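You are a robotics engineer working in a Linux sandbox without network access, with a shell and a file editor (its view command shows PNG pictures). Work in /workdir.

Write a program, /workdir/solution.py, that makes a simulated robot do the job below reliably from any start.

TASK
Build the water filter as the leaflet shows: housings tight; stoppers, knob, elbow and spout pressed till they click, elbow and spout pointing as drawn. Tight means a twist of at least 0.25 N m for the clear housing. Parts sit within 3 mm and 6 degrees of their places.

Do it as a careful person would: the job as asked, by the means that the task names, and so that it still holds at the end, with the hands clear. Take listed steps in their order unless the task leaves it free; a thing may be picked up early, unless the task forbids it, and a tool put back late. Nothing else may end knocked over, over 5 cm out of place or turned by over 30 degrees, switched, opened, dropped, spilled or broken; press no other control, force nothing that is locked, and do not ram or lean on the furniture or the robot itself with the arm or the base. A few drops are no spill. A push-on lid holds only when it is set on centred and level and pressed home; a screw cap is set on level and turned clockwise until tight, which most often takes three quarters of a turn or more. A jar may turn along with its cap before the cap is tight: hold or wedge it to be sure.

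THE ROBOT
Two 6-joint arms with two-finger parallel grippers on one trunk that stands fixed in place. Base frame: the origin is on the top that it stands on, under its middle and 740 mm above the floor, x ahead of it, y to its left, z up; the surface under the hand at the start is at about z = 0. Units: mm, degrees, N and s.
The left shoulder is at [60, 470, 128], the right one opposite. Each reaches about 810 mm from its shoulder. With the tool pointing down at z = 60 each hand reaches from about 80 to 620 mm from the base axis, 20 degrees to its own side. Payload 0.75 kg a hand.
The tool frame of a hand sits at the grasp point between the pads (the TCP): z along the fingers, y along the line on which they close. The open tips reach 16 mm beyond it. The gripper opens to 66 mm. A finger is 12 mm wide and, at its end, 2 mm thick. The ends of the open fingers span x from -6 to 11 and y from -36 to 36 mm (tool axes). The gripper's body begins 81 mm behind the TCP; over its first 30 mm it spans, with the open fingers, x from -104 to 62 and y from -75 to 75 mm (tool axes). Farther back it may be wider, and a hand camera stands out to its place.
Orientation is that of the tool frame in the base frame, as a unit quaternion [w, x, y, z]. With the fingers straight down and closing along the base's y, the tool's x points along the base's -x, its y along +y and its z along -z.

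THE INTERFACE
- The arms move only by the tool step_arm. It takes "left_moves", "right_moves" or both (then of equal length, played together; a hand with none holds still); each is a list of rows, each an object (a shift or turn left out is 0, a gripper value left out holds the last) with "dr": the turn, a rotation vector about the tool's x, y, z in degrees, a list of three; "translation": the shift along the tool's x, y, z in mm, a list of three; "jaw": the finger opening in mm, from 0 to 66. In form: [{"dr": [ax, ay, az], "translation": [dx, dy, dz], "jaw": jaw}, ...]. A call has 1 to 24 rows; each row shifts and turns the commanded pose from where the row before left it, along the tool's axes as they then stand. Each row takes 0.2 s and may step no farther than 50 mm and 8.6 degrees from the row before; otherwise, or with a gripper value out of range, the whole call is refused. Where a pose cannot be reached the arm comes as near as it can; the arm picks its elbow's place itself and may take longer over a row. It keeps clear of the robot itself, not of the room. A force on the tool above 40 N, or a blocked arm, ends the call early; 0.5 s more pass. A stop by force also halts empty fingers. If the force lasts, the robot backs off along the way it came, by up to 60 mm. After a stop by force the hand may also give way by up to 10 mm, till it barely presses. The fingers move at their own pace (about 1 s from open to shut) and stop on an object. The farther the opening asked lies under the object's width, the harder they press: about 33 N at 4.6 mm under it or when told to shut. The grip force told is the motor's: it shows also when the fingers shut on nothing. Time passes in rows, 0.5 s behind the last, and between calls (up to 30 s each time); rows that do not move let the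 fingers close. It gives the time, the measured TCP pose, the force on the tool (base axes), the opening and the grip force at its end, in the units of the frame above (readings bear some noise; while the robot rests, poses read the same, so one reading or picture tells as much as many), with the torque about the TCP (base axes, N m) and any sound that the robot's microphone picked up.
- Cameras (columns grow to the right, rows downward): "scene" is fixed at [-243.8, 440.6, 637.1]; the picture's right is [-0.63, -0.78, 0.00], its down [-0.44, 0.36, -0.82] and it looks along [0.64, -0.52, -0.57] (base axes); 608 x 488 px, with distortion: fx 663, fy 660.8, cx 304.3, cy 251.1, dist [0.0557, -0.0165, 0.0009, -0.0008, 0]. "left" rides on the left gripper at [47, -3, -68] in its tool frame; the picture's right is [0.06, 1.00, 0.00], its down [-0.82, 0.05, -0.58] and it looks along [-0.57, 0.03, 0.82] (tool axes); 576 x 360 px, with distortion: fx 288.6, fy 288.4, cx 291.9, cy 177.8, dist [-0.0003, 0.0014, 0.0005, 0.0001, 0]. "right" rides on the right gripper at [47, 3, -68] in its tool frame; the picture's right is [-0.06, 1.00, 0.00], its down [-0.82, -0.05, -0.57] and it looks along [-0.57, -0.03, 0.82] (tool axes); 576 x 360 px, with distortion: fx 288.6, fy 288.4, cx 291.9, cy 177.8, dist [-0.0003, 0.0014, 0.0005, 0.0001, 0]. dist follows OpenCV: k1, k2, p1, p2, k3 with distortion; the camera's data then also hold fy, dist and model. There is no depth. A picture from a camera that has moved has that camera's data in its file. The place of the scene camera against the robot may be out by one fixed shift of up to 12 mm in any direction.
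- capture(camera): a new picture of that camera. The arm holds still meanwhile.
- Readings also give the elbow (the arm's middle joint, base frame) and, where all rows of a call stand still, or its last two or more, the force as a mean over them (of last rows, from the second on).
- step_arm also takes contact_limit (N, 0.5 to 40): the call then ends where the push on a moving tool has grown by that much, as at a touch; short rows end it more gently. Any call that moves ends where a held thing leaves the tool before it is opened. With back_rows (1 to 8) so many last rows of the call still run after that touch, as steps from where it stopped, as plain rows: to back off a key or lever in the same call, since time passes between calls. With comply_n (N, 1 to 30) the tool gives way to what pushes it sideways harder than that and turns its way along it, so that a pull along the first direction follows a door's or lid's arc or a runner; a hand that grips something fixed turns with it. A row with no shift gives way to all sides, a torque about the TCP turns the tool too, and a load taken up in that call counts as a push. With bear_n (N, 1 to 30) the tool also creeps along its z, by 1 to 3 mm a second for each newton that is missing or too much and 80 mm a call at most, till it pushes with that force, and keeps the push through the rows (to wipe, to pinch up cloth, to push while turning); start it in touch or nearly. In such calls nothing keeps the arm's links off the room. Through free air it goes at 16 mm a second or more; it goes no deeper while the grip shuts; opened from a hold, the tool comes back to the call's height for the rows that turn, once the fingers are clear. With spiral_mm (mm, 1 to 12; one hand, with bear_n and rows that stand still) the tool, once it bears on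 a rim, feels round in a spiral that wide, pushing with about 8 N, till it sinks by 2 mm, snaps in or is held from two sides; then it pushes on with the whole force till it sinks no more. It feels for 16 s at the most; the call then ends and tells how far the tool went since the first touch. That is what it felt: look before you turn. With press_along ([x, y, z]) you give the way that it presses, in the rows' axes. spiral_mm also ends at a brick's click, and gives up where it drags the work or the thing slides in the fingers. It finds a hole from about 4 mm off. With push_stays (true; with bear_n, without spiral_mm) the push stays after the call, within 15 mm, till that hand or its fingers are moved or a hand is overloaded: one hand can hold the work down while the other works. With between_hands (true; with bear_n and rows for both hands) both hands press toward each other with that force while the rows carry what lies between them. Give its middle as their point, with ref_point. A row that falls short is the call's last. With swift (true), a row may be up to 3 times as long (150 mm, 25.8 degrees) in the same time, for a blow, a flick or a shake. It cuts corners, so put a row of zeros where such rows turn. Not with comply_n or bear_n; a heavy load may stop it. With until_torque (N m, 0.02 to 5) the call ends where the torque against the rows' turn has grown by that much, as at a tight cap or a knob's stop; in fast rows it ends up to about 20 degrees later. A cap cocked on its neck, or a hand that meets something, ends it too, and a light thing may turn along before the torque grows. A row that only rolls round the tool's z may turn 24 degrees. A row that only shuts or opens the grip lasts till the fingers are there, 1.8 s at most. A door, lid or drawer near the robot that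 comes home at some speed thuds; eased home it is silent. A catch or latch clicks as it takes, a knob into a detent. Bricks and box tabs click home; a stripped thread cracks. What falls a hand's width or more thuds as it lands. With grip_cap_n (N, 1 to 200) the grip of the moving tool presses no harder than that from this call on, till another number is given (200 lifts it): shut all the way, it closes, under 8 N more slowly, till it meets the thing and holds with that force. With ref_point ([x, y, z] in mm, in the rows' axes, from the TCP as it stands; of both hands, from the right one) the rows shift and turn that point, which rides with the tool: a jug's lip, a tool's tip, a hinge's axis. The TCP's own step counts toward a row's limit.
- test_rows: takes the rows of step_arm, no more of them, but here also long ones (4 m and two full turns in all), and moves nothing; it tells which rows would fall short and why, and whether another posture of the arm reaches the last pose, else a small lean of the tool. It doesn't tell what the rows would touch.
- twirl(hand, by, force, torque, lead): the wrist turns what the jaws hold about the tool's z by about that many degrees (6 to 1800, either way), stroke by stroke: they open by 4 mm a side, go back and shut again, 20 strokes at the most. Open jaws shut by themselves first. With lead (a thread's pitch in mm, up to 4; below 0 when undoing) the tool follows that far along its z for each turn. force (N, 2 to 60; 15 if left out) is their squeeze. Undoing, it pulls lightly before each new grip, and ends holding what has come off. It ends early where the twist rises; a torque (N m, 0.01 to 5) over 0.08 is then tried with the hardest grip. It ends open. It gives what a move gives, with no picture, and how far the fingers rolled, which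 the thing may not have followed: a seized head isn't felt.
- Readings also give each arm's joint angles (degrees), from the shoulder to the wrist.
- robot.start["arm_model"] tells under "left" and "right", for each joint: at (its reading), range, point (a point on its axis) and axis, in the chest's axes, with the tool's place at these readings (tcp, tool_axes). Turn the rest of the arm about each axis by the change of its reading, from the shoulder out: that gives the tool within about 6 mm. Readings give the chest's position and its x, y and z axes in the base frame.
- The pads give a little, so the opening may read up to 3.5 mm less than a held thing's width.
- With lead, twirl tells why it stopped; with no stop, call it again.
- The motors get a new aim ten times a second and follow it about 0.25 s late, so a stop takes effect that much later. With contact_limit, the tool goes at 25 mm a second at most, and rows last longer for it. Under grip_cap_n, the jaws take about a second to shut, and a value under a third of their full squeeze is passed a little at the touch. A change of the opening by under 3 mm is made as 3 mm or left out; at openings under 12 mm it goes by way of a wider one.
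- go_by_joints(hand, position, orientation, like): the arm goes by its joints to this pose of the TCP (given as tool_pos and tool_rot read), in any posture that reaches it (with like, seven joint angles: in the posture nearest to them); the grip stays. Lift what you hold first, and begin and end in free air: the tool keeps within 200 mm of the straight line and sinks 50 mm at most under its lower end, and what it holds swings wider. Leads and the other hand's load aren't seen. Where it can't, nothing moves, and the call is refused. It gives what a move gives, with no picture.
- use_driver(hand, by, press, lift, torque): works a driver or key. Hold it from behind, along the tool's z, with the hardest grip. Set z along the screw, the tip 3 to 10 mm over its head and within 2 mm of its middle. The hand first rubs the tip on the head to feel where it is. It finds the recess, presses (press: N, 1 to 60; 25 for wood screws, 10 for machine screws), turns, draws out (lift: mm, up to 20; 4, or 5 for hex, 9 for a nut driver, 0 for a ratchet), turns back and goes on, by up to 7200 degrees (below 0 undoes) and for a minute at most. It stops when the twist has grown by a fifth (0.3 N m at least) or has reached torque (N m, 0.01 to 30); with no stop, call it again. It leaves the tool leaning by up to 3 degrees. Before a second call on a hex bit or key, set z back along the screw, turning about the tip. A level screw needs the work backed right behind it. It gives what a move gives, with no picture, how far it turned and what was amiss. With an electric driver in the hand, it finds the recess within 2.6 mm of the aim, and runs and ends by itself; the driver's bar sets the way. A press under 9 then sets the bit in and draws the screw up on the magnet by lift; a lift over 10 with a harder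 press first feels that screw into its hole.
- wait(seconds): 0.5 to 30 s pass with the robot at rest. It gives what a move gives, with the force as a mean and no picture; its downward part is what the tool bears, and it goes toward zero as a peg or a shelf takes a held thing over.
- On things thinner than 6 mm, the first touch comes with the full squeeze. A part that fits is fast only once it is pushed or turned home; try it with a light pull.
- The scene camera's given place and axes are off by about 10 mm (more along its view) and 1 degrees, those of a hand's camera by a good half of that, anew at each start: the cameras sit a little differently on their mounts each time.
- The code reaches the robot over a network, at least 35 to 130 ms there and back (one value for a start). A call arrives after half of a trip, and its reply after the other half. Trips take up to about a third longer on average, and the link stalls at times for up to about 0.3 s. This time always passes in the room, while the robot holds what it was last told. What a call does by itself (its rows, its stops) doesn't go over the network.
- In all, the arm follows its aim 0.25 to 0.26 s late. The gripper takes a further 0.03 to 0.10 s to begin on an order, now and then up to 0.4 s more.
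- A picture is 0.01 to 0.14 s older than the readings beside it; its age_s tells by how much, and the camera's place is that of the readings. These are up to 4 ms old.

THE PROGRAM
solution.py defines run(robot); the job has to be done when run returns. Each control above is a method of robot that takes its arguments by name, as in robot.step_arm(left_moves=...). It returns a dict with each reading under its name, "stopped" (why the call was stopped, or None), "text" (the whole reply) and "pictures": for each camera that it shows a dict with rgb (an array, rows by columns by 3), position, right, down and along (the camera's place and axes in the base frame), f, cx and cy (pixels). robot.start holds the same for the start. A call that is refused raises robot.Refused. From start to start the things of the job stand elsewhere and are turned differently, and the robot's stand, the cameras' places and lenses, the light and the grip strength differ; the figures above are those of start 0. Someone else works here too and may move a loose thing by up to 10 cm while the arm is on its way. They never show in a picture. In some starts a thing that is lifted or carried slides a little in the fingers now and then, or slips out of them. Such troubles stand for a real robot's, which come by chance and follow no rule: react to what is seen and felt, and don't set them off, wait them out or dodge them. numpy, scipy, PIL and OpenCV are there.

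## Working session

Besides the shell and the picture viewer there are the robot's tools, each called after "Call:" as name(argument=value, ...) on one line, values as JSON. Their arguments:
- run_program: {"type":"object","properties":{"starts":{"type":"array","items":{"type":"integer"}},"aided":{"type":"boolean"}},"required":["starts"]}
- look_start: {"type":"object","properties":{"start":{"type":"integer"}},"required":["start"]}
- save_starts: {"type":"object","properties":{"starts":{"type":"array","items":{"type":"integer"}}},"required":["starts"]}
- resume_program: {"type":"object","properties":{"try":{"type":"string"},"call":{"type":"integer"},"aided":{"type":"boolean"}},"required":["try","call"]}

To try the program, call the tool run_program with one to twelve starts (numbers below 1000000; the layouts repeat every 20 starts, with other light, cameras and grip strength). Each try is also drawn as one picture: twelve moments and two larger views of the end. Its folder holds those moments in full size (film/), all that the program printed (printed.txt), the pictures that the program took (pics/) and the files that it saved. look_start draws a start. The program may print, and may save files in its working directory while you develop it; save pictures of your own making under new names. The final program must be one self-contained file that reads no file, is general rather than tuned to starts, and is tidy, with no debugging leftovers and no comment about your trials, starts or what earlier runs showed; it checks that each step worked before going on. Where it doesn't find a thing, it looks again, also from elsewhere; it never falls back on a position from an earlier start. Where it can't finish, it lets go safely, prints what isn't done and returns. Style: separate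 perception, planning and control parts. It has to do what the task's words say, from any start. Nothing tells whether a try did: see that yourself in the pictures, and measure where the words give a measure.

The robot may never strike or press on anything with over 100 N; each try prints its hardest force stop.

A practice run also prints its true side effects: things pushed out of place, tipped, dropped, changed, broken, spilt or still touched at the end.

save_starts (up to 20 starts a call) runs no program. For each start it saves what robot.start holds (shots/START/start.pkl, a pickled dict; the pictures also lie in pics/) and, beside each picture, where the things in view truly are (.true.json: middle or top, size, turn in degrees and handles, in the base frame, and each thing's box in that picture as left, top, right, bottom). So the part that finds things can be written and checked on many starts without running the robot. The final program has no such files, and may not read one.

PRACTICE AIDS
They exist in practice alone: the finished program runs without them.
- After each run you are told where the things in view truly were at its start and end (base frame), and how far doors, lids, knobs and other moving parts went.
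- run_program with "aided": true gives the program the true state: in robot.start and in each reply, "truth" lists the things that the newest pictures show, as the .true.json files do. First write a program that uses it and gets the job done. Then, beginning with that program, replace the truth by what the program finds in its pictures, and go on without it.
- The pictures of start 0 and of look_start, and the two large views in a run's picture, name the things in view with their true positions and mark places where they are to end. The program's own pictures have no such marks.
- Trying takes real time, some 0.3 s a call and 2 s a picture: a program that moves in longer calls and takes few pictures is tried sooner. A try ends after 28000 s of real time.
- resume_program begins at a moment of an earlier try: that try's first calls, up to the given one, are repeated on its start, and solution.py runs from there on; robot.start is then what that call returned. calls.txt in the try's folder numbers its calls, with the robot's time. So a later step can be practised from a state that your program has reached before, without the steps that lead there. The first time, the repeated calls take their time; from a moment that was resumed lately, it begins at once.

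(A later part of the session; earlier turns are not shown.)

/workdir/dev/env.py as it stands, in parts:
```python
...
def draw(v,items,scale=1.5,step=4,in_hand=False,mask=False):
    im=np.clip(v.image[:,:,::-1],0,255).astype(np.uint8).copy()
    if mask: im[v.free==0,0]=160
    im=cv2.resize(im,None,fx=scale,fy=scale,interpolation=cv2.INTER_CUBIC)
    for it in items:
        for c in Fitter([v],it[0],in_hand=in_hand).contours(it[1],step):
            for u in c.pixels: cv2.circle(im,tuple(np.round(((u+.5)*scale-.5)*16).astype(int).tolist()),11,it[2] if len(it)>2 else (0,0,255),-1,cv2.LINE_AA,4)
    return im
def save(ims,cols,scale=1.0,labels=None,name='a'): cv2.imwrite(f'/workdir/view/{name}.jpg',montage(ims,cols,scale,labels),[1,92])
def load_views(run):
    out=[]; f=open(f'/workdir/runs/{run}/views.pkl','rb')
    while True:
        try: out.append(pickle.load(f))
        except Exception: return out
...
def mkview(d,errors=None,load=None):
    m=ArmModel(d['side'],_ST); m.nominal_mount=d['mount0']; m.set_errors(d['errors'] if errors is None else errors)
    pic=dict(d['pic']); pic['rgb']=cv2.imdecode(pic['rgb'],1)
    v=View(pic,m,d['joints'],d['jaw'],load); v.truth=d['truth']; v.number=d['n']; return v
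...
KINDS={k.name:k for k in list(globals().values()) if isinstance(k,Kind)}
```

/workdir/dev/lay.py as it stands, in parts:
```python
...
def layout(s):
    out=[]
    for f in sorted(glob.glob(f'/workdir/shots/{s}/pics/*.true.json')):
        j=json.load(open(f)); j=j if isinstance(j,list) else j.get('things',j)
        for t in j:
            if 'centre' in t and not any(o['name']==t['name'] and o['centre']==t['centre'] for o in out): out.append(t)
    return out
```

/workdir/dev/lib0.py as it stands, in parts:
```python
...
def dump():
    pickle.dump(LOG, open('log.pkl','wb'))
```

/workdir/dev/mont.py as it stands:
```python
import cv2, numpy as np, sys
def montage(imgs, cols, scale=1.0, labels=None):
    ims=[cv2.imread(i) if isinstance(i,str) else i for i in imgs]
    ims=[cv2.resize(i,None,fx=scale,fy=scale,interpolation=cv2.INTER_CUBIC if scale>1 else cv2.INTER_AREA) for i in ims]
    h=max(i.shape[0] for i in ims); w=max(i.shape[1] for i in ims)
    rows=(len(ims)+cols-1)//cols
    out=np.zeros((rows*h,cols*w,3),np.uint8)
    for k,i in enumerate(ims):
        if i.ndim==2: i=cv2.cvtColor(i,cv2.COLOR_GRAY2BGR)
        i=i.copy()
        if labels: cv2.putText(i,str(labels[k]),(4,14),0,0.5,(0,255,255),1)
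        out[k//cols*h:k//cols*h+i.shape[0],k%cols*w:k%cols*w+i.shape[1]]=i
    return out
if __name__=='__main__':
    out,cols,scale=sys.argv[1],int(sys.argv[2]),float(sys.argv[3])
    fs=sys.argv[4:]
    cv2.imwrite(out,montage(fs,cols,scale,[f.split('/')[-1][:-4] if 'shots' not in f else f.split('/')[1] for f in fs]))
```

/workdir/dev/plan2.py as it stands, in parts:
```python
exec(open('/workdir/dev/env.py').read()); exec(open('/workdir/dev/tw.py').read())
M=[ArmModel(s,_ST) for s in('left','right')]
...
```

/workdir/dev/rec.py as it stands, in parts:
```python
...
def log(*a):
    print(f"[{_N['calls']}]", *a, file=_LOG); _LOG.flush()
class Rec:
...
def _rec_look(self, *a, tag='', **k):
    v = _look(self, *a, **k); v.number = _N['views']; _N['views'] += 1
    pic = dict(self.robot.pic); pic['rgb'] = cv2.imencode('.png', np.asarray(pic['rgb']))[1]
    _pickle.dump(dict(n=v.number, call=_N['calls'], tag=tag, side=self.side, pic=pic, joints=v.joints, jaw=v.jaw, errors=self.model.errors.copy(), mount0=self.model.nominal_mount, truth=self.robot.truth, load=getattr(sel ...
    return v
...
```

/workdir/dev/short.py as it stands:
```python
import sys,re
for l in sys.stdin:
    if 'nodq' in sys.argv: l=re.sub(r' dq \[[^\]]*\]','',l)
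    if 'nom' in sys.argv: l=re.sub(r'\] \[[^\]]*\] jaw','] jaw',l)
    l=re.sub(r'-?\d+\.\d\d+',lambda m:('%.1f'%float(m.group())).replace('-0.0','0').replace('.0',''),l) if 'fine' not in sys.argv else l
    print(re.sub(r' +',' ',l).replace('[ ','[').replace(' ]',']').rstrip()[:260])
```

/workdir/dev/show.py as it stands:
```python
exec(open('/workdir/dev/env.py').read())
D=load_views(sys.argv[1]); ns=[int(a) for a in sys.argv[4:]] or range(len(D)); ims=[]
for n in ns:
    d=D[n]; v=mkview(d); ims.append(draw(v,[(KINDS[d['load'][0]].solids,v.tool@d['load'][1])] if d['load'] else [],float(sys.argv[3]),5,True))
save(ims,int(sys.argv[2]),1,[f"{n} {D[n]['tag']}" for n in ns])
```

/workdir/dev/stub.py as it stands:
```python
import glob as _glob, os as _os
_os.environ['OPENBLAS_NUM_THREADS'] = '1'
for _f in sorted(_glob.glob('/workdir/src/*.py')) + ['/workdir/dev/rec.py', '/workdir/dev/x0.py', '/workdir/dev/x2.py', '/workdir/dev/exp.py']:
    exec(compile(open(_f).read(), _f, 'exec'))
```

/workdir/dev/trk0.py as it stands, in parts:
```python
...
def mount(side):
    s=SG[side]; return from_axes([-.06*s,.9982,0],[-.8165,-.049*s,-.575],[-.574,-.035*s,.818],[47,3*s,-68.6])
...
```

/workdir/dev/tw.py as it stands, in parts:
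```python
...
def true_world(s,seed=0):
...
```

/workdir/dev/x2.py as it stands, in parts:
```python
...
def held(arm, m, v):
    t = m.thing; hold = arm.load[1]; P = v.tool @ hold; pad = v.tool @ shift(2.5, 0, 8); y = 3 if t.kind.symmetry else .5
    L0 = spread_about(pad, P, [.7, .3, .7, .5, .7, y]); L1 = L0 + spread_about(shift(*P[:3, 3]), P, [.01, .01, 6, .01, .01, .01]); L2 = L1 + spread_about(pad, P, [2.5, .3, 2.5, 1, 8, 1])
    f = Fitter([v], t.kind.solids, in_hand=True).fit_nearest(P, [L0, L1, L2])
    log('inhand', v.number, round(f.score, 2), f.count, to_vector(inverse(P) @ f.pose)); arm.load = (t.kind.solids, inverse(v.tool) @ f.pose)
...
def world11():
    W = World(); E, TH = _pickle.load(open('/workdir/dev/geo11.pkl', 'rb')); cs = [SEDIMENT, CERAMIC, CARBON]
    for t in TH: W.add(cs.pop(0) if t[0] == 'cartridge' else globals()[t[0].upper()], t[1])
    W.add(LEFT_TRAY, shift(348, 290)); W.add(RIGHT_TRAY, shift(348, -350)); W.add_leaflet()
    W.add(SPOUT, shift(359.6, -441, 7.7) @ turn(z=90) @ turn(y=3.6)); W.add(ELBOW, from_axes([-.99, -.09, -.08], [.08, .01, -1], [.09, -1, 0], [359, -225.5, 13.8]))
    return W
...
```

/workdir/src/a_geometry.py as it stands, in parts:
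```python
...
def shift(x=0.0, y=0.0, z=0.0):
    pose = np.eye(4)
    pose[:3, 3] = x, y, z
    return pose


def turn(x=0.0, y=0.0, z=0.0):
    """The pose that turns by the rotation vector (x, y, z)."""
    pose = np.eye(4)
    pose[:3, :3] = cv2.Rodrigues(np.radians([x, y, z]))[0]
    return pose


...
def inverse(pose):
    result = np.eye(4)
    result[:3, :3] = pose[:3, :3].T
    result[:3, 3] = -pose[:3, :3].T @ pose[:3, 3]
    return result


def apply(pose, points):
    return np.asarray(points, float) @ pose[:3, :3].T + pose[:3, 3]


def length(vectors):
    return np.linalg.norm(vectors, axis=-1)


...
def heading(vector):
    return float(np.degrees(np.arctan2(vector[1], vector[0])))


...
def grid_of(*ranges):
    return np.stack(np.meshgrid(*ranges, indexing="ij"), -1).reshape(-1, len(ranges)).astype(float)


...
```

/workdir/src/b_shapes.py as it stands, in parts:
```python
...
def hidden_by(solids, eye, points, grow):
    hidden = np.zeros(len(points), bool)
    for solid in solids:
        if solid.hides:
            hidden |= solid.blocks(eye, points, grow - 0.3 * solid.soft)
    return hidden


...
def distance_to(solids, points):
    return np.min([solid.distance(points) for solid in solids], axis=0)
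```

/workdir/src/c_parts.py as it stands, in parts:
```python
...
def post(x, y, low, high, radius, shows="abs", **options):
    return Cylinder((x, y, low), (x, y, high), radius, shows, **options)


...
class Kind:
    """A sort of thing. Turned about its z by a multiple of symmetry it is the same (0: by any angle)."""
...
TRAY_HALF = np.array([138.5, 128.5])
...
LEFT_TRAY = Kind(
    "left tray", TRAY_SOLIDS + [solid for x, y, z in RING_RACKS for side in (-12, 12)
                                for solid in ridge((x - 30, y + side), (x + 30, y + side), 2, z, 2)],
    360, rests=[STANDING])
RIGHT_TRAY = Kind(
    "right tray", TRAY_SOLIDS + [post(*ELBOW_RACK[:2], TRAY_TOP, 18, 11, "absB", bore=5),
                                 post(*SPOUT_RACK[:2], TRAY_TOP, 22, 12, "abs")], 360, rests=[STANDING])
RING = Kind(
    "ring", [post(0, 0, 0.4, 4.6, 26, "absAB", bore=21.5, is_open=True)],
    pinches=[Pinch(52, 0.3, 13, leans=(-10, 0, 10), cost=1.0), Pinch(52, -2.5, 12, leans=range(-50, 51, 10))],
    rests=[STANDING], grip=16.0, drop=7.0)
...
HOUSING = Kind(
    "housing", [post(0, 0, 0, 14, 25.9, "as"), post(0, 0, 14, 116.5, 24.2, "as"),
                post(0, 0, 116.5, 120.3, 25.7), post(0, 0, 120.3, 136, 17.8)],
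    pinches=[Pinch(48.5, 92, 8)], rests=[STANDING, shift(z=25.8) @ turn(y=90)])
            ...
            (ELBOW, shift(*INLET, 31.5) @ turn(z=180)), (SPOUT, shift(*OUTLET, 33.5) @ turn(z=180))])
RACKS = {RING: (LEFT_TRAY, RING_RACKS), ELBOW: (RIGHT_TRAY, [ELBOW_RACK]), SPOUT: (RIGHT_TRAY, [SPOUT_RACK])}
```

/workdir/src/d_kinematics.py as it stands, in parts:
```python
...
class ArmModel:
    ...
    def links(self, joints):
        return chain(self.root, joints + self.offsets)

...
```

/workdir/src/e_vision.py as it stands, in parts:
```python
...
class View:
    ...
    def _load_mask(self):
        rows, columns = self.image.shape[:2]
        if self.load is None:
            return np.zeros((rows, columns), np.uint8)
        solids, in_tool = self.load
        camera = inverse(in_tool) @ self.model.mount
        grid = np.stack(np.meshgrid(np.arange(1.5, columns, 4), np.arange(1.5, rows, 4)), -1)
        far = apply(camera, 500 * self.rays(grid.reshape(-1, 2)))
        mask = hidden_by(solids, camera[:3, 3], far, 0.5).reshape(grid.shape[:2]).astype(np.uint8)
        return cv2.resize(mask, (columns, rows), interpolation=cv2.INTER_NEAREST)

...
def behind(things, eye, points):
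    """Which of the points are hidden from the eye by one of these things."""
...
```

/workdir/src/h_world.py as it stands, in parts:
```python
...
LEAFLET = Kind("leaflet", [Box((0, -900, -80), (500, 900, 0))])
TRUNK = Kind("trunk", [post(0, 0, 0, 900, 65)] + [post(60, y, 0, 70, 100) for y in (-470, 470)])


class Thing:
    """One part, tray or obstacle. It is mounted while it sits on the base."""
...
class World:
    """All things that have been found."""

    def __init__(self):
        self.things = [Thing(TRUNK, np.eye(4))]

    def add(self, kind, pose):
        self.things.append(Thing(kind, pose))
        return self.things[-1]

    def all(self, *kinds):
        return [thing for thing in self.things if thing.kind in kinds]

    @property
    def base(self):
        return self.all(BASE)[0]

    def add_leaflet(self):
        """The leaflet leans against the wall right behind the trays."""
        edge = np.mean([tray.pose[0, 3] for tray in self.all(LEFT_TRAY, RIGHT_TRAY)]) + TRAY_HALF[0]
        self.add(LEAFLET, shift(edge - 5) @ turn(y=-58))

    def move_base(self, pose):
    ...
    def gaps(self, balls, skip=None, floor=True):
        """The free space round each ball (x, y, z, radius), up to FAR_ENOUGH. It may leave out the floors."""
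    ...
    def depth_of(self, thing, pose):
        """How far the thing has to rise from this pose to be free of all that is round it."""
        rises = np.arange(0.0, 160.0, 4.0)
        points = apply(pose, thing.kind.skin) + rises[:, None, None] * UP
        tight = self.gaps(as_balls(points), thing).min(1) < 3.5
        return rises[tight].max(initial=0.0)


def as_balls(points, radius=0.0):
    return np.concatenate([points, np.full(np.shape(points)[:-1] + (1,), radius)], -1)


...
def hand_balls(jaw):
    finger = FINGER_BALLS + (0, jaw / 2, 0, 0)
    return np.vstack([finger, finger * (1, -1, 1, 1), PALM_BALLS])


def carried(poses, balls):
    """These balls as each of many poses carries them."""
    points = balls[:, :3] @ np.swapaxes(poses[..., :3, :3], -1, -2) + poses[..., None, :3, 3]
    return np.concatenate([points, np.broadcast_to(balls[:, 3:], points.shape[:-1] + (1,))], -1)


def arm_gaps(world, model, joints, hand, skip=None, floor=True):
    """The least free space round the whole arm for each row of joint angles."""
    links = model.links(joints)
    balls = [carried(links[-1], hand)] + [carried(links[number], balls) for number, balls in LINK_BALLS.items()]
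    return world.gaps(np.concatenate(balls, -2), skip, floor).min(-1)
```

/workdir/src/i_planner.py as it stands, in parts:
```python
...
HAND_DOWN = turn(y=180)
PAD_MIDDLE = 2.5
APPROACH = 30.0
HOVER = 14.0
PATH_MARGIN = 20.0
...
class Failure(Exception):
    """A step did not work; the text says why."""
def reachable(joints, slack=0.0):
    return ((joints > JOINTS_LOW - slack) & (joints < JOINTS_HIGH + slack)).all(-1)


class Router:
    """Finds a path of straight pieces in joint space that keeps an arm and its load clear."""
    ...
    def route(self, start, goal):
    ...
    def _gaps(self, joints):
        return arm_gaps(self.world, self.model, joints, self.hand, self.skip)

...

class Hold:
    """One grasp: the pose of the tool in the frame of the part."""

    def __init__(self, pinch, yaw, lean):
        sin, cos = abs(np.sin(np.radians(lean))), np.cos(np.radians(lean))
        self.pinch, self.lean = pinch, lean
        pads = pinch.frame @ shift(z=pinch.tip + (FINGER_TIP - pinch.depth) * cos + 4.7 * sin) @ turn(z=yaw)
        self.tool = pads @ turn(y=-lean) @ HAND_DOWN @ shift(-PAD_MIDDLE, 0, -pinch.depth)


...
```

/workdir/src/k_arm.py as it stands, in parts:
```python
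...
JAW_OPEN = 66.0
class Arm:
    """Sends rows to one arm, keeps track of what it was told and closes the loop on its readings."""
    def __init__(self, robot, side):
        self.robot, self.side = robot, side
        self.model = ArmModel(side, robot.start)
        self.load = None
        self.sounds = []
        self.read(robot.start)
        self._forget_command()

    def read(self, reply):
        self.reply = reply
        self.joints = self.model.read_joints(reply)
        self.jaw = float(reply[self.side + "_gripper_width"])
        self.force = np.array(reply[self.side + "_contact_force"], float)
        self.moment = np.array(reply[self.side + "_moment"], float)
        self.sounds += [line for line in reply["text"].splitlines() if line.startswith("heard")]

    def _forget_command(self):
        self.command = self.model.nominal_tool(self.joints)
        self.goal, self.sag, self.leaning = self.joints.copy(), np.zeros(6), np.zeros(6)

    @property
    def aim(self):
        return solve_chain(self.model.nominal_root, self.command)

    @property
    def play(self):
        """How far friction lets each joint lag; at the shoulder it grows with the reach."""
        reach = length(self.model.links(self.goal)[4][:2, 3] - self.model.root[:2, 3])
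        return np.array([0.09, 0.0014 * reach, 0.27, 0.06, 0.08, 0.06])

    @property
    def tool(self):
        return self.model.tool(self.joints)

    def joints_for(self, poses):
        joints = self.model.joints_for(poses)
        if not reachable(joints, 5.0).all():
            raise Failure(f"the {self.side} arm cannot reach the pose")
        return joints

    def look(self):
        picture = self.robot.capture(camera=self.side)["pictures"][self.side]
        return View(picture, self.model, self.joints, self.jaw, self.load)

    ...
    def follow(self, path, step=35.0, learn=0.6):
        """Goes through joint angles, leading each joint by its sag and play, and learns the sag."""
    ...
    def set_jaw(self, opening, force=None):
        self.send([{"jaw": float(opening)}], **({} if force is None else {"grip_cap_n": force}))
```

```bash
cd /workdir && cat runs/025_start11/log.txt | python3 dev/short.py nodq nom | cut -c1-200 | grep -v "^ \| down \| at miss"
```

```text
[5] gate knob right 0 29.5 0 0 105 [0 0 -0. 0. -0. 0.]
[5] MOVED [352.0, -343.0, 13.0]
[10] gate knob right -40 29.5 1 0.4 105 [-8.5 -1 0.3 2.9 -0.8 0]
[17] shut miss [-0.1 -0.1 1.2 -0.1 0.1 -0.1] f [-3.1 -3.6 3.3] jaw 29.0 32.8
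[21] inhand 2 0.9 123 [-7.4 0.3 -0.2 0.1 4.8 0]
[21] socket 0.7 385 [-0.3 -0.1 -0.5 0 0.1 -0.2]
[21] depth 12.0
[29] END off (2, 0) z 0 miss [-0.7 1.3 2.1 0.3 0 0.2] f [-9.6 -10.3 3.3] jaw 29.0 33.4
[39] END off (-2, 0) z 0 miss [-1 0.8 2.3 0.2 -0.3 -0.1] f [1.2 1.3 5.5] jaw 29.0 33.1
[47] END off (0, 3) z 0 miss [-0.6 1.2 2.1 -0.2 0.2 0.4] f [-4.6 -9. 7.3] jaw 29.0 33.0
[55] END off (-3, 0) z 0 miss [-0.9 1 2.5 0.2 -0.4 -0.4] f [2. 0.9 4.4] jaw 29.0 32.8
[58] inhand 3 0.8 120 [-0.2 0 -0.2 0.1 0.3 -0.]
[58] socket 0.7 377 [-0.3 0.2 -0.5 0 0.1 -0.2]
[69] END off (0, 0) z 0.0 miss [-0.8 0.8 2.3 0.5 0 0.2] f [1.9 2.7 5.3] jaw 29.0 32.7
[70] push 4 miss [-0.9 0.8 1.6 0.3 0.1 -0.2] f [-2.1 -2.1 7.] jaw 29.0 33.1
[71] push 8 miss [-0.8 0.8 1.1 0.3 -0.2 -0.1] f [-3.2 -3.8 10.8] jaw 29.0 33.2
[72] push 12 miss [-0.2 0.7 0.4 0.1 -0.5 -0.1] f [1.3 0.7 14.3] jaw 29.0 32.8
[73] << step_arm {} stopped: None | heard: snap
[73] push 16 miss [-0.1 0.8 -0.9 0.2 -0.7 0.1] f [-0.3 -0.6 19.5] jaw 29.0 32.6
[75] open miss [-0.2 0.2 -2.3 0.1 -0.6 -0.1] f [1.9 1.4 2.7] jaw 42.0 0.1
[77] PLACED 4 0.9 [0.5 0.3 1.5 -0.1 0.3 0.] valve knob [265.0, -55.0, 46.0] yaw -5.0 tilt 0 seat [264.1 -55.6 36.2] filter base [293.0, 7.0, 33.0] yaw 26.0 tilt 0
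[77] SNAPSHOT
[81] gate elbow right -90 35 5 0.1 176 [2.2 0 0. 0.3 5.7 0]
[81] MOVED [470.0, -224.0, 12.0]
[85] gate elbow right -50 18 6 0.3 169 [-4.5 -3.1 -0.5 1.8 -1.6 5.9]
[85] MOVED [470.0, -224.0, 12.0]
[90] shut miss [2.1 -0.2 1. -0.1 0.6 0] f [-3.5 -4.1 3.3] jaw 0.0 26.5
[95] inhand 7 0.0 0 [0. 0. 0. 0. 0. 0.]
[95] socket 0.9 81 [0.1 -0.2 -0.1 -0. -0. 0.1]
[95] depth 16.0
[107] END off (2, 0) z 0.0 miss [-1.7 1.4 1 0 0.1 0.2] f [-0.3 -0.2 2.8] jaw 0.0 25.9
[117] END off (-2, 0) z 0.0 miss [0.6 -1.3 0.7 -0.1 0.2 0.1] f [0.1 0.1 3.3] jaw 0.0 25.7
[126] END off (0, 3) z 0.0 miss [-1.9 -2.8 -0.4 0. -0.1 0.1] f [5.8 7.5 -1.] jaw 0.0 25.6
[129] inhand 8 0.0 0 [0. 0. 0. 0. 0. 0.]
[129] socket 0.9 76 [0.1 0.1 0 0. -0. 0.1]
[142] END off (0, 0) z 0.0 miss [0.1 -0.6 -0.3 0.1 -0.1 0] f [0.4 0.9 3.5] jaw 0.0 25.8
[143] push 4 miss [-0.5 -0.3 -4.9 0.2 0 0] f [-2.6 -3.8 2.6] jaw 0.0 25.8
[144] push 8 miss [-2.2 0 -7.8 0.4 0.7 0.2] f [-2.3 -2.5 7.5] jaw 0.0 26.3
[145] push 12 miss [-2.1 0 -7.8 0.4 0.6 0] f [2.1 0.8 14.4] jaw 0.0 26.0
[146] push 16 miss [-2.2 -0.1 -7.9 0.5 0.7 -0.3] f [2.7 4.1 20.1] jaw 0.0 25.8
[147] push 20 miss [-2.3 -0.1 -8 0.6 1 -0.3] f [-1. -1.8 23.6] jaw 0.0 25.5
[148] push 25 miss [-2.5 -0.2 -8 0.5 1.6 -0.3] f [1.6 0.3 31.8] jaw 0.0 25.9
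[150] open miss [-4 -0.3 -6.3 0.1 1.4 -0.8] f [-1. -3.5 5.8] jaw 5.7 0.0
[152] PLACED 9 0.5 [-4.8 -2.1 -0.8 0.8 -10.7 0.2] inlet elbow [470.0, -222.0, 12.0] yaw -13.0 tilt 90 seat [205.2 -84 31.5] filter base [294.0, 8.0, 33.0] yaw 25.0 tilt 0
[152] SNAPSHOT
[159] gate spout right 0 9 10 0.3 255 [5.2 2.6 1 -6.4 -8.1 5.9]
[159] MOVED [427.0, -284.0, 25.0]
```

```bash
cd /workdir && python3 dev/show.py 025_start11 3 0.8 4 5 6 7 8 9 10 11 12
```

```text
Traceback (most recent call last):
  File "/workdir/dev/show.py", line 4, in <module>
    d=D[n]; v=mkview(d); ims.append(draw(v,[(KINDS[d['load'][0]].solids,v.tool@d['load'][1])] if d['load'] else [],float(sys.argv[3]),5,True))
      ~^^^
IndexError: list index out of range
```

```bash
cd /workdir && ls runs/025_start11/film; sed -n 246,256p runs/025_start11/calls.txt; python3 - <<'E'
exec(open('/workdir/dev/env.py').read())
fs=sorted(glob.glob('/workdir/runs/025_start11/film/*.png'))
D=load_views('025_start11')
ims=[cv2.resize(cv2.imread(f),(576,462))[60:420] for f in fs[:2]]+[draw(mkview(D[n]),[],1) for n in (0,1)]
save(ims,2,1)
E
```

```text
00_298s.png
01_313s.png
02_331s.png
03_348s.png
04_367s.png
05_393s.png
06_393s.png
07_417s.png
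08_440s.png
09_464s.png
10_490s.png
11_492s.png
246 297.7 s step_arm
247 297.8 s capture
248 299.2 s step_arm
249 301.0 s step_arm
250 302.3 s step_arm
251 305.2 s step_arm
252 305.3 s capture
253 306.8 s step_arm
254 307.7 s step_arm
255 309.7 s step_arm
256 310.5 s step_arm
```

View /workdir/view/a.jpg

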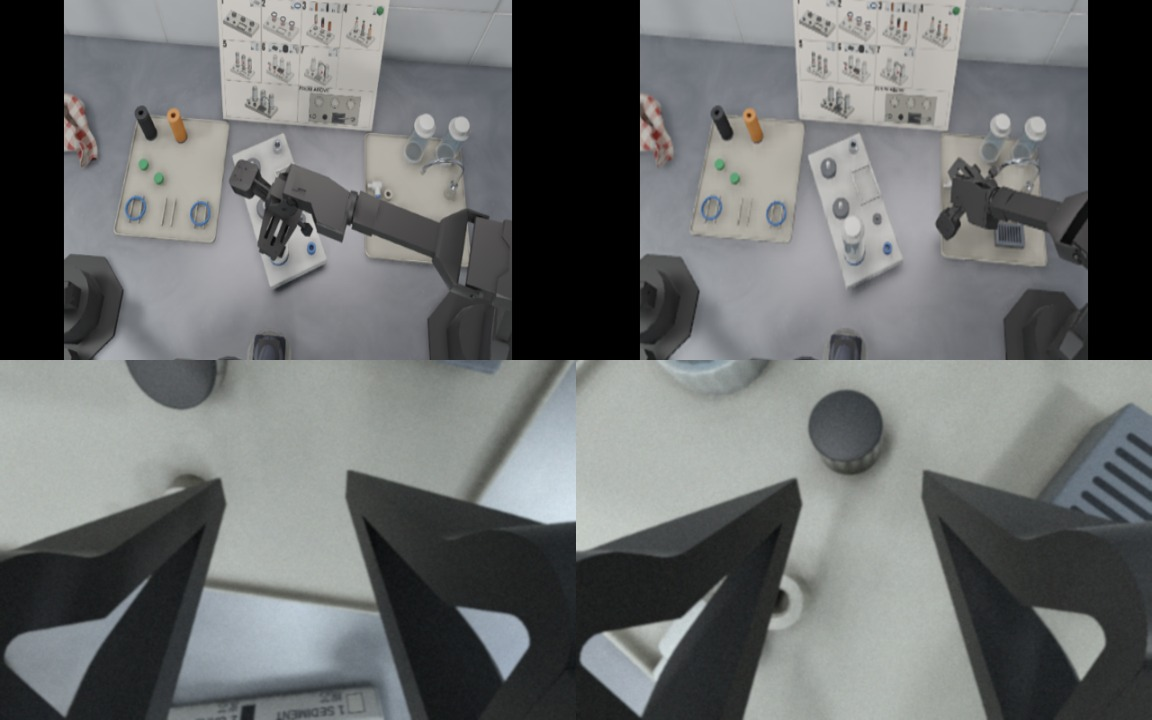

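```bash
cd /workdir && sed -n 324,333p runs/025_start11/calls.txt; python3 - <<'E'
exec(open('/workdir/dev/env.py').read())
fs=sorted(glob.glob('/workdir/runs/025_start11/film/*.png'))
D=load_views('025_start11')
ims=[cv2.resize(cv2.imread(fs[k]),(576,462))[60:420] for k in (4,5,7)]+[draw(mkview(D[n]),[],1) for n in (5,)]
save(ims,2,1)
E
```

```text
324 380.9 s capture
325 392.6 s step_arm
326 394.0 s step_arm
327 397.6 s step_arm
328 397.7 s capture
329 399.6 s step_arm
330 402.4 s step_arm
331 403.4 s step_arm
332 403.5 s capture
333 404.6 s step_arm
```

View /workdir/view/a.jpg

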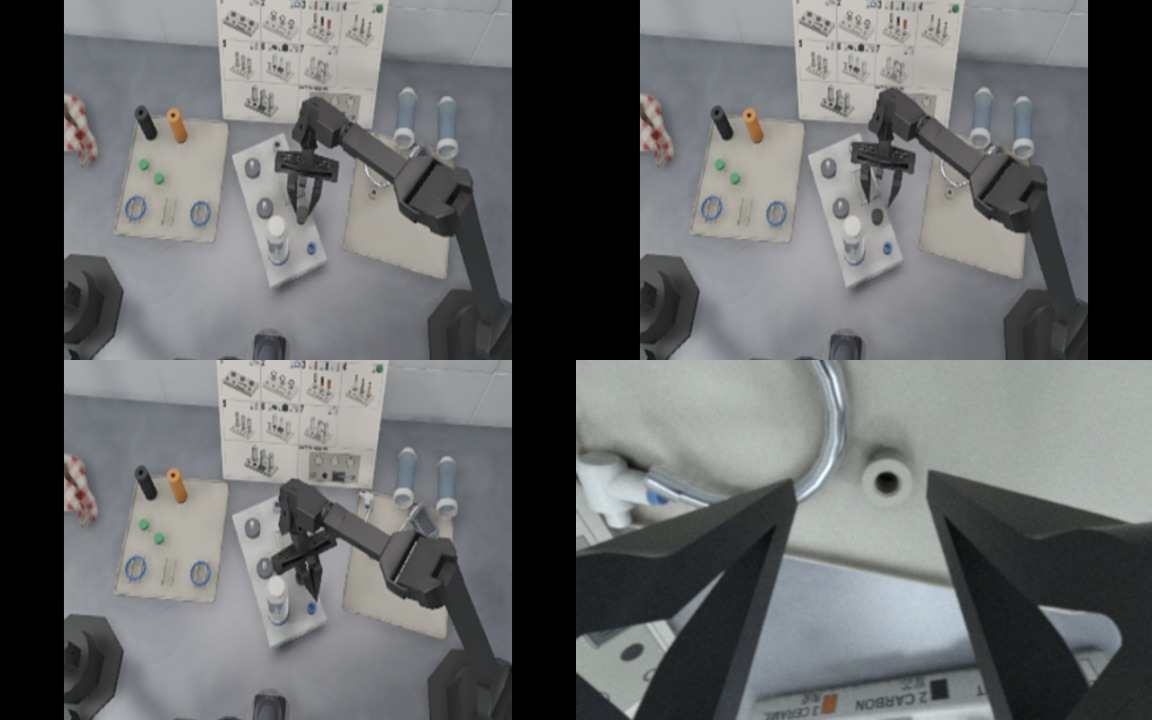

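```bash
cd /workdir && sed -n 257,270p runs/025_start11/calls.txt; head -7 runs/025_start11/log.txt | cut -c1-250; python3 - <<'E'
exec(open('/workdir/dev/env.py').read())
fs=sorted(glob.glob('/workdir/runs/025_start11/film/*.png'))
ims=[cv2.resize(cv2.imread(fs[k])[150:400,300:600] if cv2.imread(fs[k]).shape[1]>600 else cv2.imread(fs[k]),(720,560)) for k in (1,2)]
print(cv2.imread(fs[1]).shape)
save(ims,2,1)
E
```

```text
257 310.6 s capture
258 311.7 s step_arm
259 312.5 s step_arm
260 313.5 s step_arm
261 314.9 s step_arm
262 315.7 s step_arm
263 316.5 s step_arm
264 317.5 s step_arm
265 322.0 s step_arm
266 322.9 s step_arm
267 327.5 s step_arm
268 327.6 s capture
269 329.0 s step_arm
270 329.8 s step_arm
[5] gate knob right 0 29.5 0 0.01 105 [-0.04 -0.04 -0.    0.   -0.    0.  ]
[5] MOVED [352.0, -343.0, 13.0]
[10] gate knob right -40 29.5 1 0.38 105 [-8.46 -1.03  0.27  2.89 -0.83 -0.02]
[16] at miss [ 0.03  0.22  1.19 -0.15  0.15  0.2 ] dq [ 0.27  0.78 -0.79  0.08 -0.61 -0.47] f [-4.3 -4.1  2.9] [-0.12, 0.08, -0.15] jaw 41.8 0.1
[17] shut miss [-0.15 -0.08  1.2  -0.07  0.08 -0.09] dq [ 0.28  0.79 -0.79  0.07 -0.5  -0.16] f [-3.1 -3.6  3.3] [-0.13, 0.04, -0.19] jaw 29.0 32.8
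[21] inhand 2 0.86 123 [-7.4   0.34 -0.23  0.13  4.78 -0.02]
[21] socket 0.7 385 [-0.33 -0.06 -0.45 -0.04  0.07 -0.16]
(400, 640, 3)
```

View /workdir/view/a.jpg

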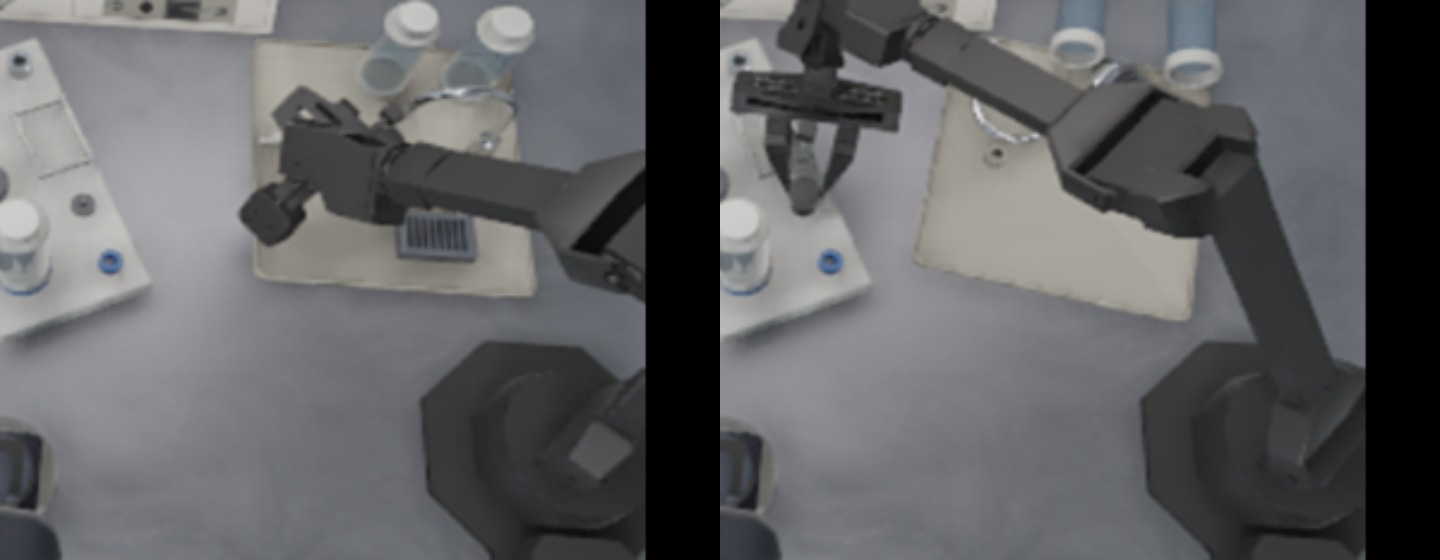

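```bash
cd /workdir && python3 - <<'E'
exec(open('/workdir/dev/env.py').read())
D=load_views('025_start11'); v=mkview(D[2]); m=v.model
things,_=pickle.load(open('runs/021_start11/snap38.pkl','rb')); W=World(); W.things=[]
for n,p,mo in things: W.add(KINDS[n],p)
f=open('runs/025_start11/state.pkl','rb'); pickle.load(f); s=pickle.load(f); q=s[3]; T=m.tool(q); k=W.all(KNOB)[0]; sp=W.all(SPOUT)[0]
for z in range(0,60,7):
    b=carried(shift(z=z)@T,hand_balls(29)); g=distance_to(SPOUT.solids,apply(inverse(sp.pose),b[:,:3]))-b[:,3]; print(z,round(g.min(),1),hand_balls(29)[g.argmin()])
R=Router(W,m,hand_balls(29),k); q0=m.joints_for(shift(z=18)@T); p=[q0]+R.route(q0,v.joints); print(np.array(p))
for a,b in zip(p,p[1:]): print(R._gaps(np.linspace(a,b,40)))
E
```

```text
0 -0.7 [ 51.   8. -83.  17.]
7 0.3 [ 51.   8. -83.  17.]
14 1.7 [ 51.   8. -83.  17.]
21 3.8 [ 51.   8. -83.  17.]
28 6.7 [ 51.   8. -83.  17.]
35 10.2 [ 51.   8. -83.  17.]
42 14.0 [ 51.   8. -83.  17.]
49 13.1 [ 9.7 20.  -7.3  3.2]
56 11.8 [ 9.7 20.  -7.3  3.2]
[[ 44.44   9.19 127.92 -42.7   58.9  -56.82]
 [ 44.37   4.81 126.27 -40.31  63.11 -61.78]
 [ 48.18  37.66  64.15  35.98 101.83  52.5 ]
 [ 48.23  39.4   66.92  35.6   97.98  50.11]]
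[ 2.88  3.09  3.32  3.57  3.85  4.15  4.46  4.8   5.15  5.52  5.89  6.15  6.43  6.73  7.05  7.38  7.73  8.1   8.48  8.88  9.29  9.72 10.15 10.6  11.06 11.53 11.91 12.3  12.7  13.12 13.54 13.98 14.34
 14.13 13.94 13.8  13.68 13.6  13.56 13.55]
[13.55 13.73 15.48 18.72 23.2  28.65 30.   30.   30.   29.56 27.85 27.15 27.51 27.22 26.64 27.   27.61 28.5  30.   30.   30.   30.   30.   30.   30.   30.   30.   30.   30.   30.   30.   30.   30.
 30.   30.   30.   30.   30.   30.   30.  ]
[30.   30.   30.   30.   30.   30.   30.   30.   30.   30.   30.   30.   30.   30.   30.   30.   30.   30.   30.   30.   30.   30.   30.   30.   30.   30.   30.   29.76 29.05 28.34 27.64 26.95 26.26
 25.57 24.89 24.22 23.55 22.88 22.23 21.58]
```

```bash
cd /workdir
python3 - <<'E'
import re
p='/workdir/src/h_world.py'; s=open(p).read()
s=s.replace('''TRUNK = Kind("trunk", [post(0, 0, 0, 900, 65)] + [post(60, y, 0, 70, 100) for y in (-470, 470)])
''','''TRUNK = Kind("trunk", [post(0, 0, 0, 900, 65)] + [post(60, y, 0, 70, 100) for y in (-470, 470)])
PARKED_ARM = Kind("parked arm", [Box((-130, -60, -60), (60, 60, 350)), Box((-130, -75, 235), (380, 75, 520))])
UNEXPLORED = Kind("unexplored space", [Box((100, -750, 0), (600, 600, 175))])
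''')
s=s.replace('''    """All things that have been found."""

    def __init__(self):
        self.things = [Thing(TRUNK, np.eye(4))]
''','''    """All things that have been found. Until the table is explored, the space over it counts as taken."""

    def __init__(self):
        self.things = [Thing(TRUNK, np.eye(4))]
        self.parked_arm = self.add(PARKED_ARM, shift(z=2000))
        self.unexplored = self.add(UNEXPLORED, np.eye(4))
        self.leaflet = self.add(LEAFLET, shift(450) @ turn(y=-58))
''')
s=s.replace('''    def add_leaflet(self):
        """The leaflet leans against the wall right behind the trays."""
        edge = np.mean([tray.pose[0, 3] for tray in self.all(LEFT_TRAY, RIGHT_TRAY)]) + TRAY_HALF[0]
        self.add(LEAFLET, shift(edge - 5) @ turn(y=-58))
''','''    def mark_explored(self):
        """Frees the space over the table. The leaflet leans against the wall right behind the trays."""
        self.things.remove(self.unexplored)
        self.leaflet.pose[0, 3] = np.mean([tray.pose[0, 3] for tray in self.all(*TRAYS)]) + TRAY_HALF[0] - 5
''')
s=s.replace("self.all(LEFT_TRAY, RIGHT_TRAY)","self.all(*TRAYS)")
s=s.replace('''        tight = self.gaps(as_balls(points), thing).min(1) < 3.5
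        return rises[tight].max(initial=0.0)''','''        free = self.gaps(as_balls(points), thing).min(1) > 3.5
        return max(0.0, rises[free.argmax()] - 4.0)''')
open(p,'w').write(s)
p='/workdir/src/c_parts.py'; s=open(p).read()
s=s.replace('''RACKS = {RING''','''TRAYS = [LEFT_TRAY, RIGHT_TRAY]
RACKS = {RING''')
open(p,'w').write(s)
p='/workdir/src/i_planner.py'; s=open(p).read()
s=s.replace('''class Hold:''','''def vantage(world, model, hand, target, wish, skip=None):
    """Joint angles from which the hand's camera has a free sight of a point, as near to a wish as can be.

    The wish is the distance, the lean of the sight line away from the shoulder and sideways, and the spin about it.
    """
    options = grid_of(wish[0] * np.array([0.8, 1.0, 1.2, 1.45]), range(-30, 66, 10), range(-40, 41, 10),
                      range(-160, 161, 20))
    options = options[np.argsort(length((options - wish) / (0.2 * wish[0], 10, 10, 50)))]
    frame = shift(*target) @ turn(z=heading(target - model.root[:3, 3]))
    from_eye = turn(y=SIGHT_ANGLE) @ shift(*-model.mount[:3, 3])
    for batch in np.array_split(options, 40):
        eyes = np.array([frame @ turn(y=-outward) @ turn(x=sideways) @ HAND_DOWN @ turn(z=spin) @ shift(z=-distance)
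                         for distance, outward, sideways, spin in batch])
        joints = model.joints_for(eyes @ from_eye)
        for eye, row in zip(eyes[reachable(joints, -2.0)], joints[reachable(joints, -2.0)]):
            sight = np.linspace(eye[:3, 3], target - 45 * eye[:3, 2], 30)
            if (row[1] > -45 and model.links(row)[4][2, 3] < 620 and arm_gaps(world, model, row, hand, skip) > 22
                    and not behind(world.all(*CARTRIDGES, HOUSING), sight[0], sight[-1:]).any()):
                return row
    raise Failure(f"the {model.side} hand's camera cannot get a sight of the place")


class Hold:''')
s=s.replace("sight = np.linspace(eye[:3, 3], target - 45 * eye[:3, 2], 30)\n            if","if").replace("sight[0], sight[-1:]).any()","eye[:3, 3], target - 45 * eye[None, :3, 2]).any()")
s=s.replace("PAD_MIDDLE = 2.5\n","PAD_MIDDLE = 2.5\nSIGHT_ANGLE = 22.0\n")
open(p,'w').write(s)
p='/workdir/src/e_vision.py'; s=open(p).read()
s=s.replace("solids, in_tool = self.load","thing, in_tool = self.load").replace("mask = hidden_by(solids, camera","mask = hidden_by(thing.kind.solids, camera")
open(p,'w').write(s)
open('/workdir/src/l_rig.py','w').write('''

PARKED = np.array([0.0, -25.0, 85.0, 0.0, 105.0, 0.0])


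class Rig:
    """Both arms among the things on the table. One works while the other is parked."""

    def __init__(self, robot):
        self.arms = {side: Arm(robot, side) for side in ("left", "right")}
        self.models = [arm.model for arm in self.arms.values()]
        self.world = World()

    def use(self, side):
        """Parks the other arm and gives this one."""
        for arm in self.arms.values():
            if arm.side != side:
                self.park(arm)
                self.world.parked_arm.pose = arm.model.root
        return self.arms[side]

    def park(self, arm):
        if np.abs(arm.goal - PARKED).max() > 1:
            self.travel(arm, PARKED)

    def travel(self, arm, joints):
        for stop in Router(self.world, arm.model, arm.balls, arm.held).route(arm.goal, joints):
            arm.follow([stop], 40.0)

    def look_at(self, side, target, wish):
        arm = self.use(side)
        hand = np.vstack([arm.balls, hand_balls(JAW_OPEN)])
        self.travel(arm, vantage(self.world, arm.model, hand, np.array(target, float), wish, arm.held))
        if arm.jaw < JAW_OPEN - 4 and not arm.held:
            arm.set_jaw(JAW_OPEN)
        return arm.look()
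''')
p='/workdir/src/k_arm.py'; s=open(p).read()
s=s.replace("        self.load = None\n","        self.held, self.in_hand = None, None\n")
s=s.replace('''    def joints_for(self, poses):''','''    @property
    def balls(self):
        """The hand and what it holds, for keeping clear of things."""
        load = [as_balls(apply(self.in_hand, self.held.kind.skin), 2.0)] if self.held else []
        return np.vstack([hand_balls(self.jaw)] + load)

    def joints_for(self, poses):''')
s=s.replace("self.jaw, self.load)","self.jaw, self.held and (self.held, self.in_hand))")
open(p,'w').write(s)
p='/workdir/dev/rec.py'; s=open(p).read()
s=s.replace("load=getattr(self, 'load_tag', None)","load=self.held and (self.held.kind.name, self.in_hand)")
open(p,'w').write(s)
p='/workdir/dev/tw.py'; s=open(p).read()
s=s.replace("W.add_leaflet()","W.mark_explored()")
open(p,'w').write(s)
E
cat dev/lay.py
sed -i "s#'/workdir/dev/x0.py', '/workdir/dev/x2.py', ##" dev/stub.py; cp dev/stub.py solution.py
cat > dev/exp.py <<'E'
import sys; sys.path.insert(0, '/workdir/dev'); exec(open('/workdir/dev/tw.py').read())
BASE_LOOKS = [(310, 40, 0, 60), (300, 20, 20, -80), (300, 10, -20, 120), (300, 10, 0, -140), (300, 50, 10, -20)]
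TRAY_LOOKS = [(430, 10, 0, 0), (340, 0, 20, 100), (340, 0, -20, -100), (330, 30, 0, 0)]
def run(robot):
    _pickle.dump({k: v for k, v in robot.start.items()}, open('start.pkl', 'wb'))
    robot = Rec(robot); rig = Rig(robot)
    def dist(s): return min(length(np.array(t['centre']) - u['centre']) for t in robot.start.get('truth') or layout(int(sys.argv[1])) for u in layout(s) if u['name'] == t['name'] and 'stopper' in u['name'] or u['name'] == t['name'] == 'filter base')
    s = min(range(20), key=dist); TW = true_world(s); log('layout', s)
    for side, tray, y in (('left', LEFT_TRAY, 230), ('right', RIGHT_TRAY, -410)):
        v = rig.look_at(side, (320, -95, 30), (460, 20, 0, 0)); log(v.joints, v.pose[:3, 3])
        for w in BASE_LOOKS: v = rig.look_at(side, TW.base.middle, w); log(v.joints, v.pose[:3, 3])
        for k, w in enumerate(TRAY_LOOKS): v = rig.look_at(side, TW.all(tray)[0].pose[:3, 3] + (0, 0, 30) if k else (365, y, 30), w); log(v.joints, v.pose[:3, 3])
E
time python3 dev/dry.py 3; cat /tmp/dry/log.txt | python3 dev/short.py
```

```text
import glob,json
def layout(s):
    out=[]
    for f in sorted(glob.glob(f'/workdir/shots/{s}/pics/*.true.json')):
        j=json.load(open(f)); j=j if isinstance(j,list) else j.get('things',j)
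        for t in j:
            if 'centre' in t and not any(o['name']==t['name'] and o['centre']==t['centre'] for o in out): out.append(t)
    return out
ok {'calls': 48, 'views': 20}
[0] layout 3
[1] << step_arm {} stopped: None |
[2] << step_arm {} stopped: None |
[3] [-60.6 25.8 25.9 -9.3 119.8 -18.6] [224.2 111.6 425.3]
[4] << step_arm {} stopped: None |
[5] [-73.7 -12.1 102.4 27.9 68.8 32.2] [226.1 202.2 321.7]
[6] << step_arm {} stopped: None |
[7] [-64.9 15.1 71.2 0.1 77.7 -87.3] [217.4 22.1 295.7]
[8] << step_arm {} stopped: None |
[9] << step_arm {} stopped: None |
[10] [-50.4 18.2 66 -3.6 75.5 126.4] [416.2 90.7 308.4]
[11] << step_arm {} stopped: None |
[12] << step_arm {} stopped: None |
[13] [-50.3 10.5 77.3 -19 67.4 -127.3] [323.1 43.8 335.2]
[14] << step_arm {} stopped: None |
[15] [-68.6 -18.3 114.7 8.6 55 -35.9] [156 195.1 262.3]
[16] << step_arm {} stopped: None |
[17] [-37.6 10.8 65.2 -0.1 116.5 0.5] [320.9 265.5 366.1]
[18] << step_arm {} stopped: None |
[19] [-60.3 14 75 38.7 109.8 74.4] [339.3 200.1 344.8]
[20] << step_arm {} stopped: None |
[21] << step_arm {} stopped: None |
[22] [8.1 11.3 76.5 -38.5 109.7 -73.9] [438.2 411.4 355.1]
[23] << step_arm {} stopped: None |
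[24] [-25.8 -24.2 109 0 86.8 0.8] [241.2 379.9 317]
[25] << step_arm {} stopped: None |
[26] << step_arm {} stopped: None |
[27] [65.2 5.4 52. -16.8 121.6 -36.6] [230.9 -221 460.6]
[28] << step_arm {} stopped: None |
[29] [41.4 -13.7 105 28.2 68.5 31.2] [224.8 -208 319.2]
[30] << step_arm {} stopped: None |
[31] [50.9 14.9 71.3 0.2 77.9 -87.5] [389.5 -137.6 295.3]
[32] << step_arm {} stopped: None |
[33] << step_arm {} stopped: None |
[34] [66.3 15.9 69.8 -3.8 74 127.1] [240.5 11 308]
[35] << step_arm {} stopped: None |
[36] << step_arm {} stopped: None |
[37] [66.3 10.2 77.6 -19.2 67.8 -126.8] [323.5 -51.7 334.7]
[38] << step_arm {} stopped: None |
[39] [46.1 -19.1 115.4 9.3 55.4 -37.5] [260.8 -268.5 262.4]
[40] << step_arm {} stopped: None |
[41] [10.6 -5 84.8 -0.1 112.7 -0.5] [310.2 -421.3 367.4]
[42] << step_arm {} stopped: None |
[43] [-14.6 10.9 78.5 38.2 109.6 72.9] [437.9 -454.9 348.1]
[44] << step_arm {} stopped: None |
[45] << step_arm {} stopped: None |
[46] [55.1 11.8 77.4 -38.4 109.8 -73.5] [355.1 -234.9 348]
[47] << step_arm {} stopped: None |
[48] [19.5 -27.1 111.2 0.2 87.3 -0.7] [236.9 -404.6 316.7]
real	0m1.603s
user	0m1.383s
sys	0m0.142s
```

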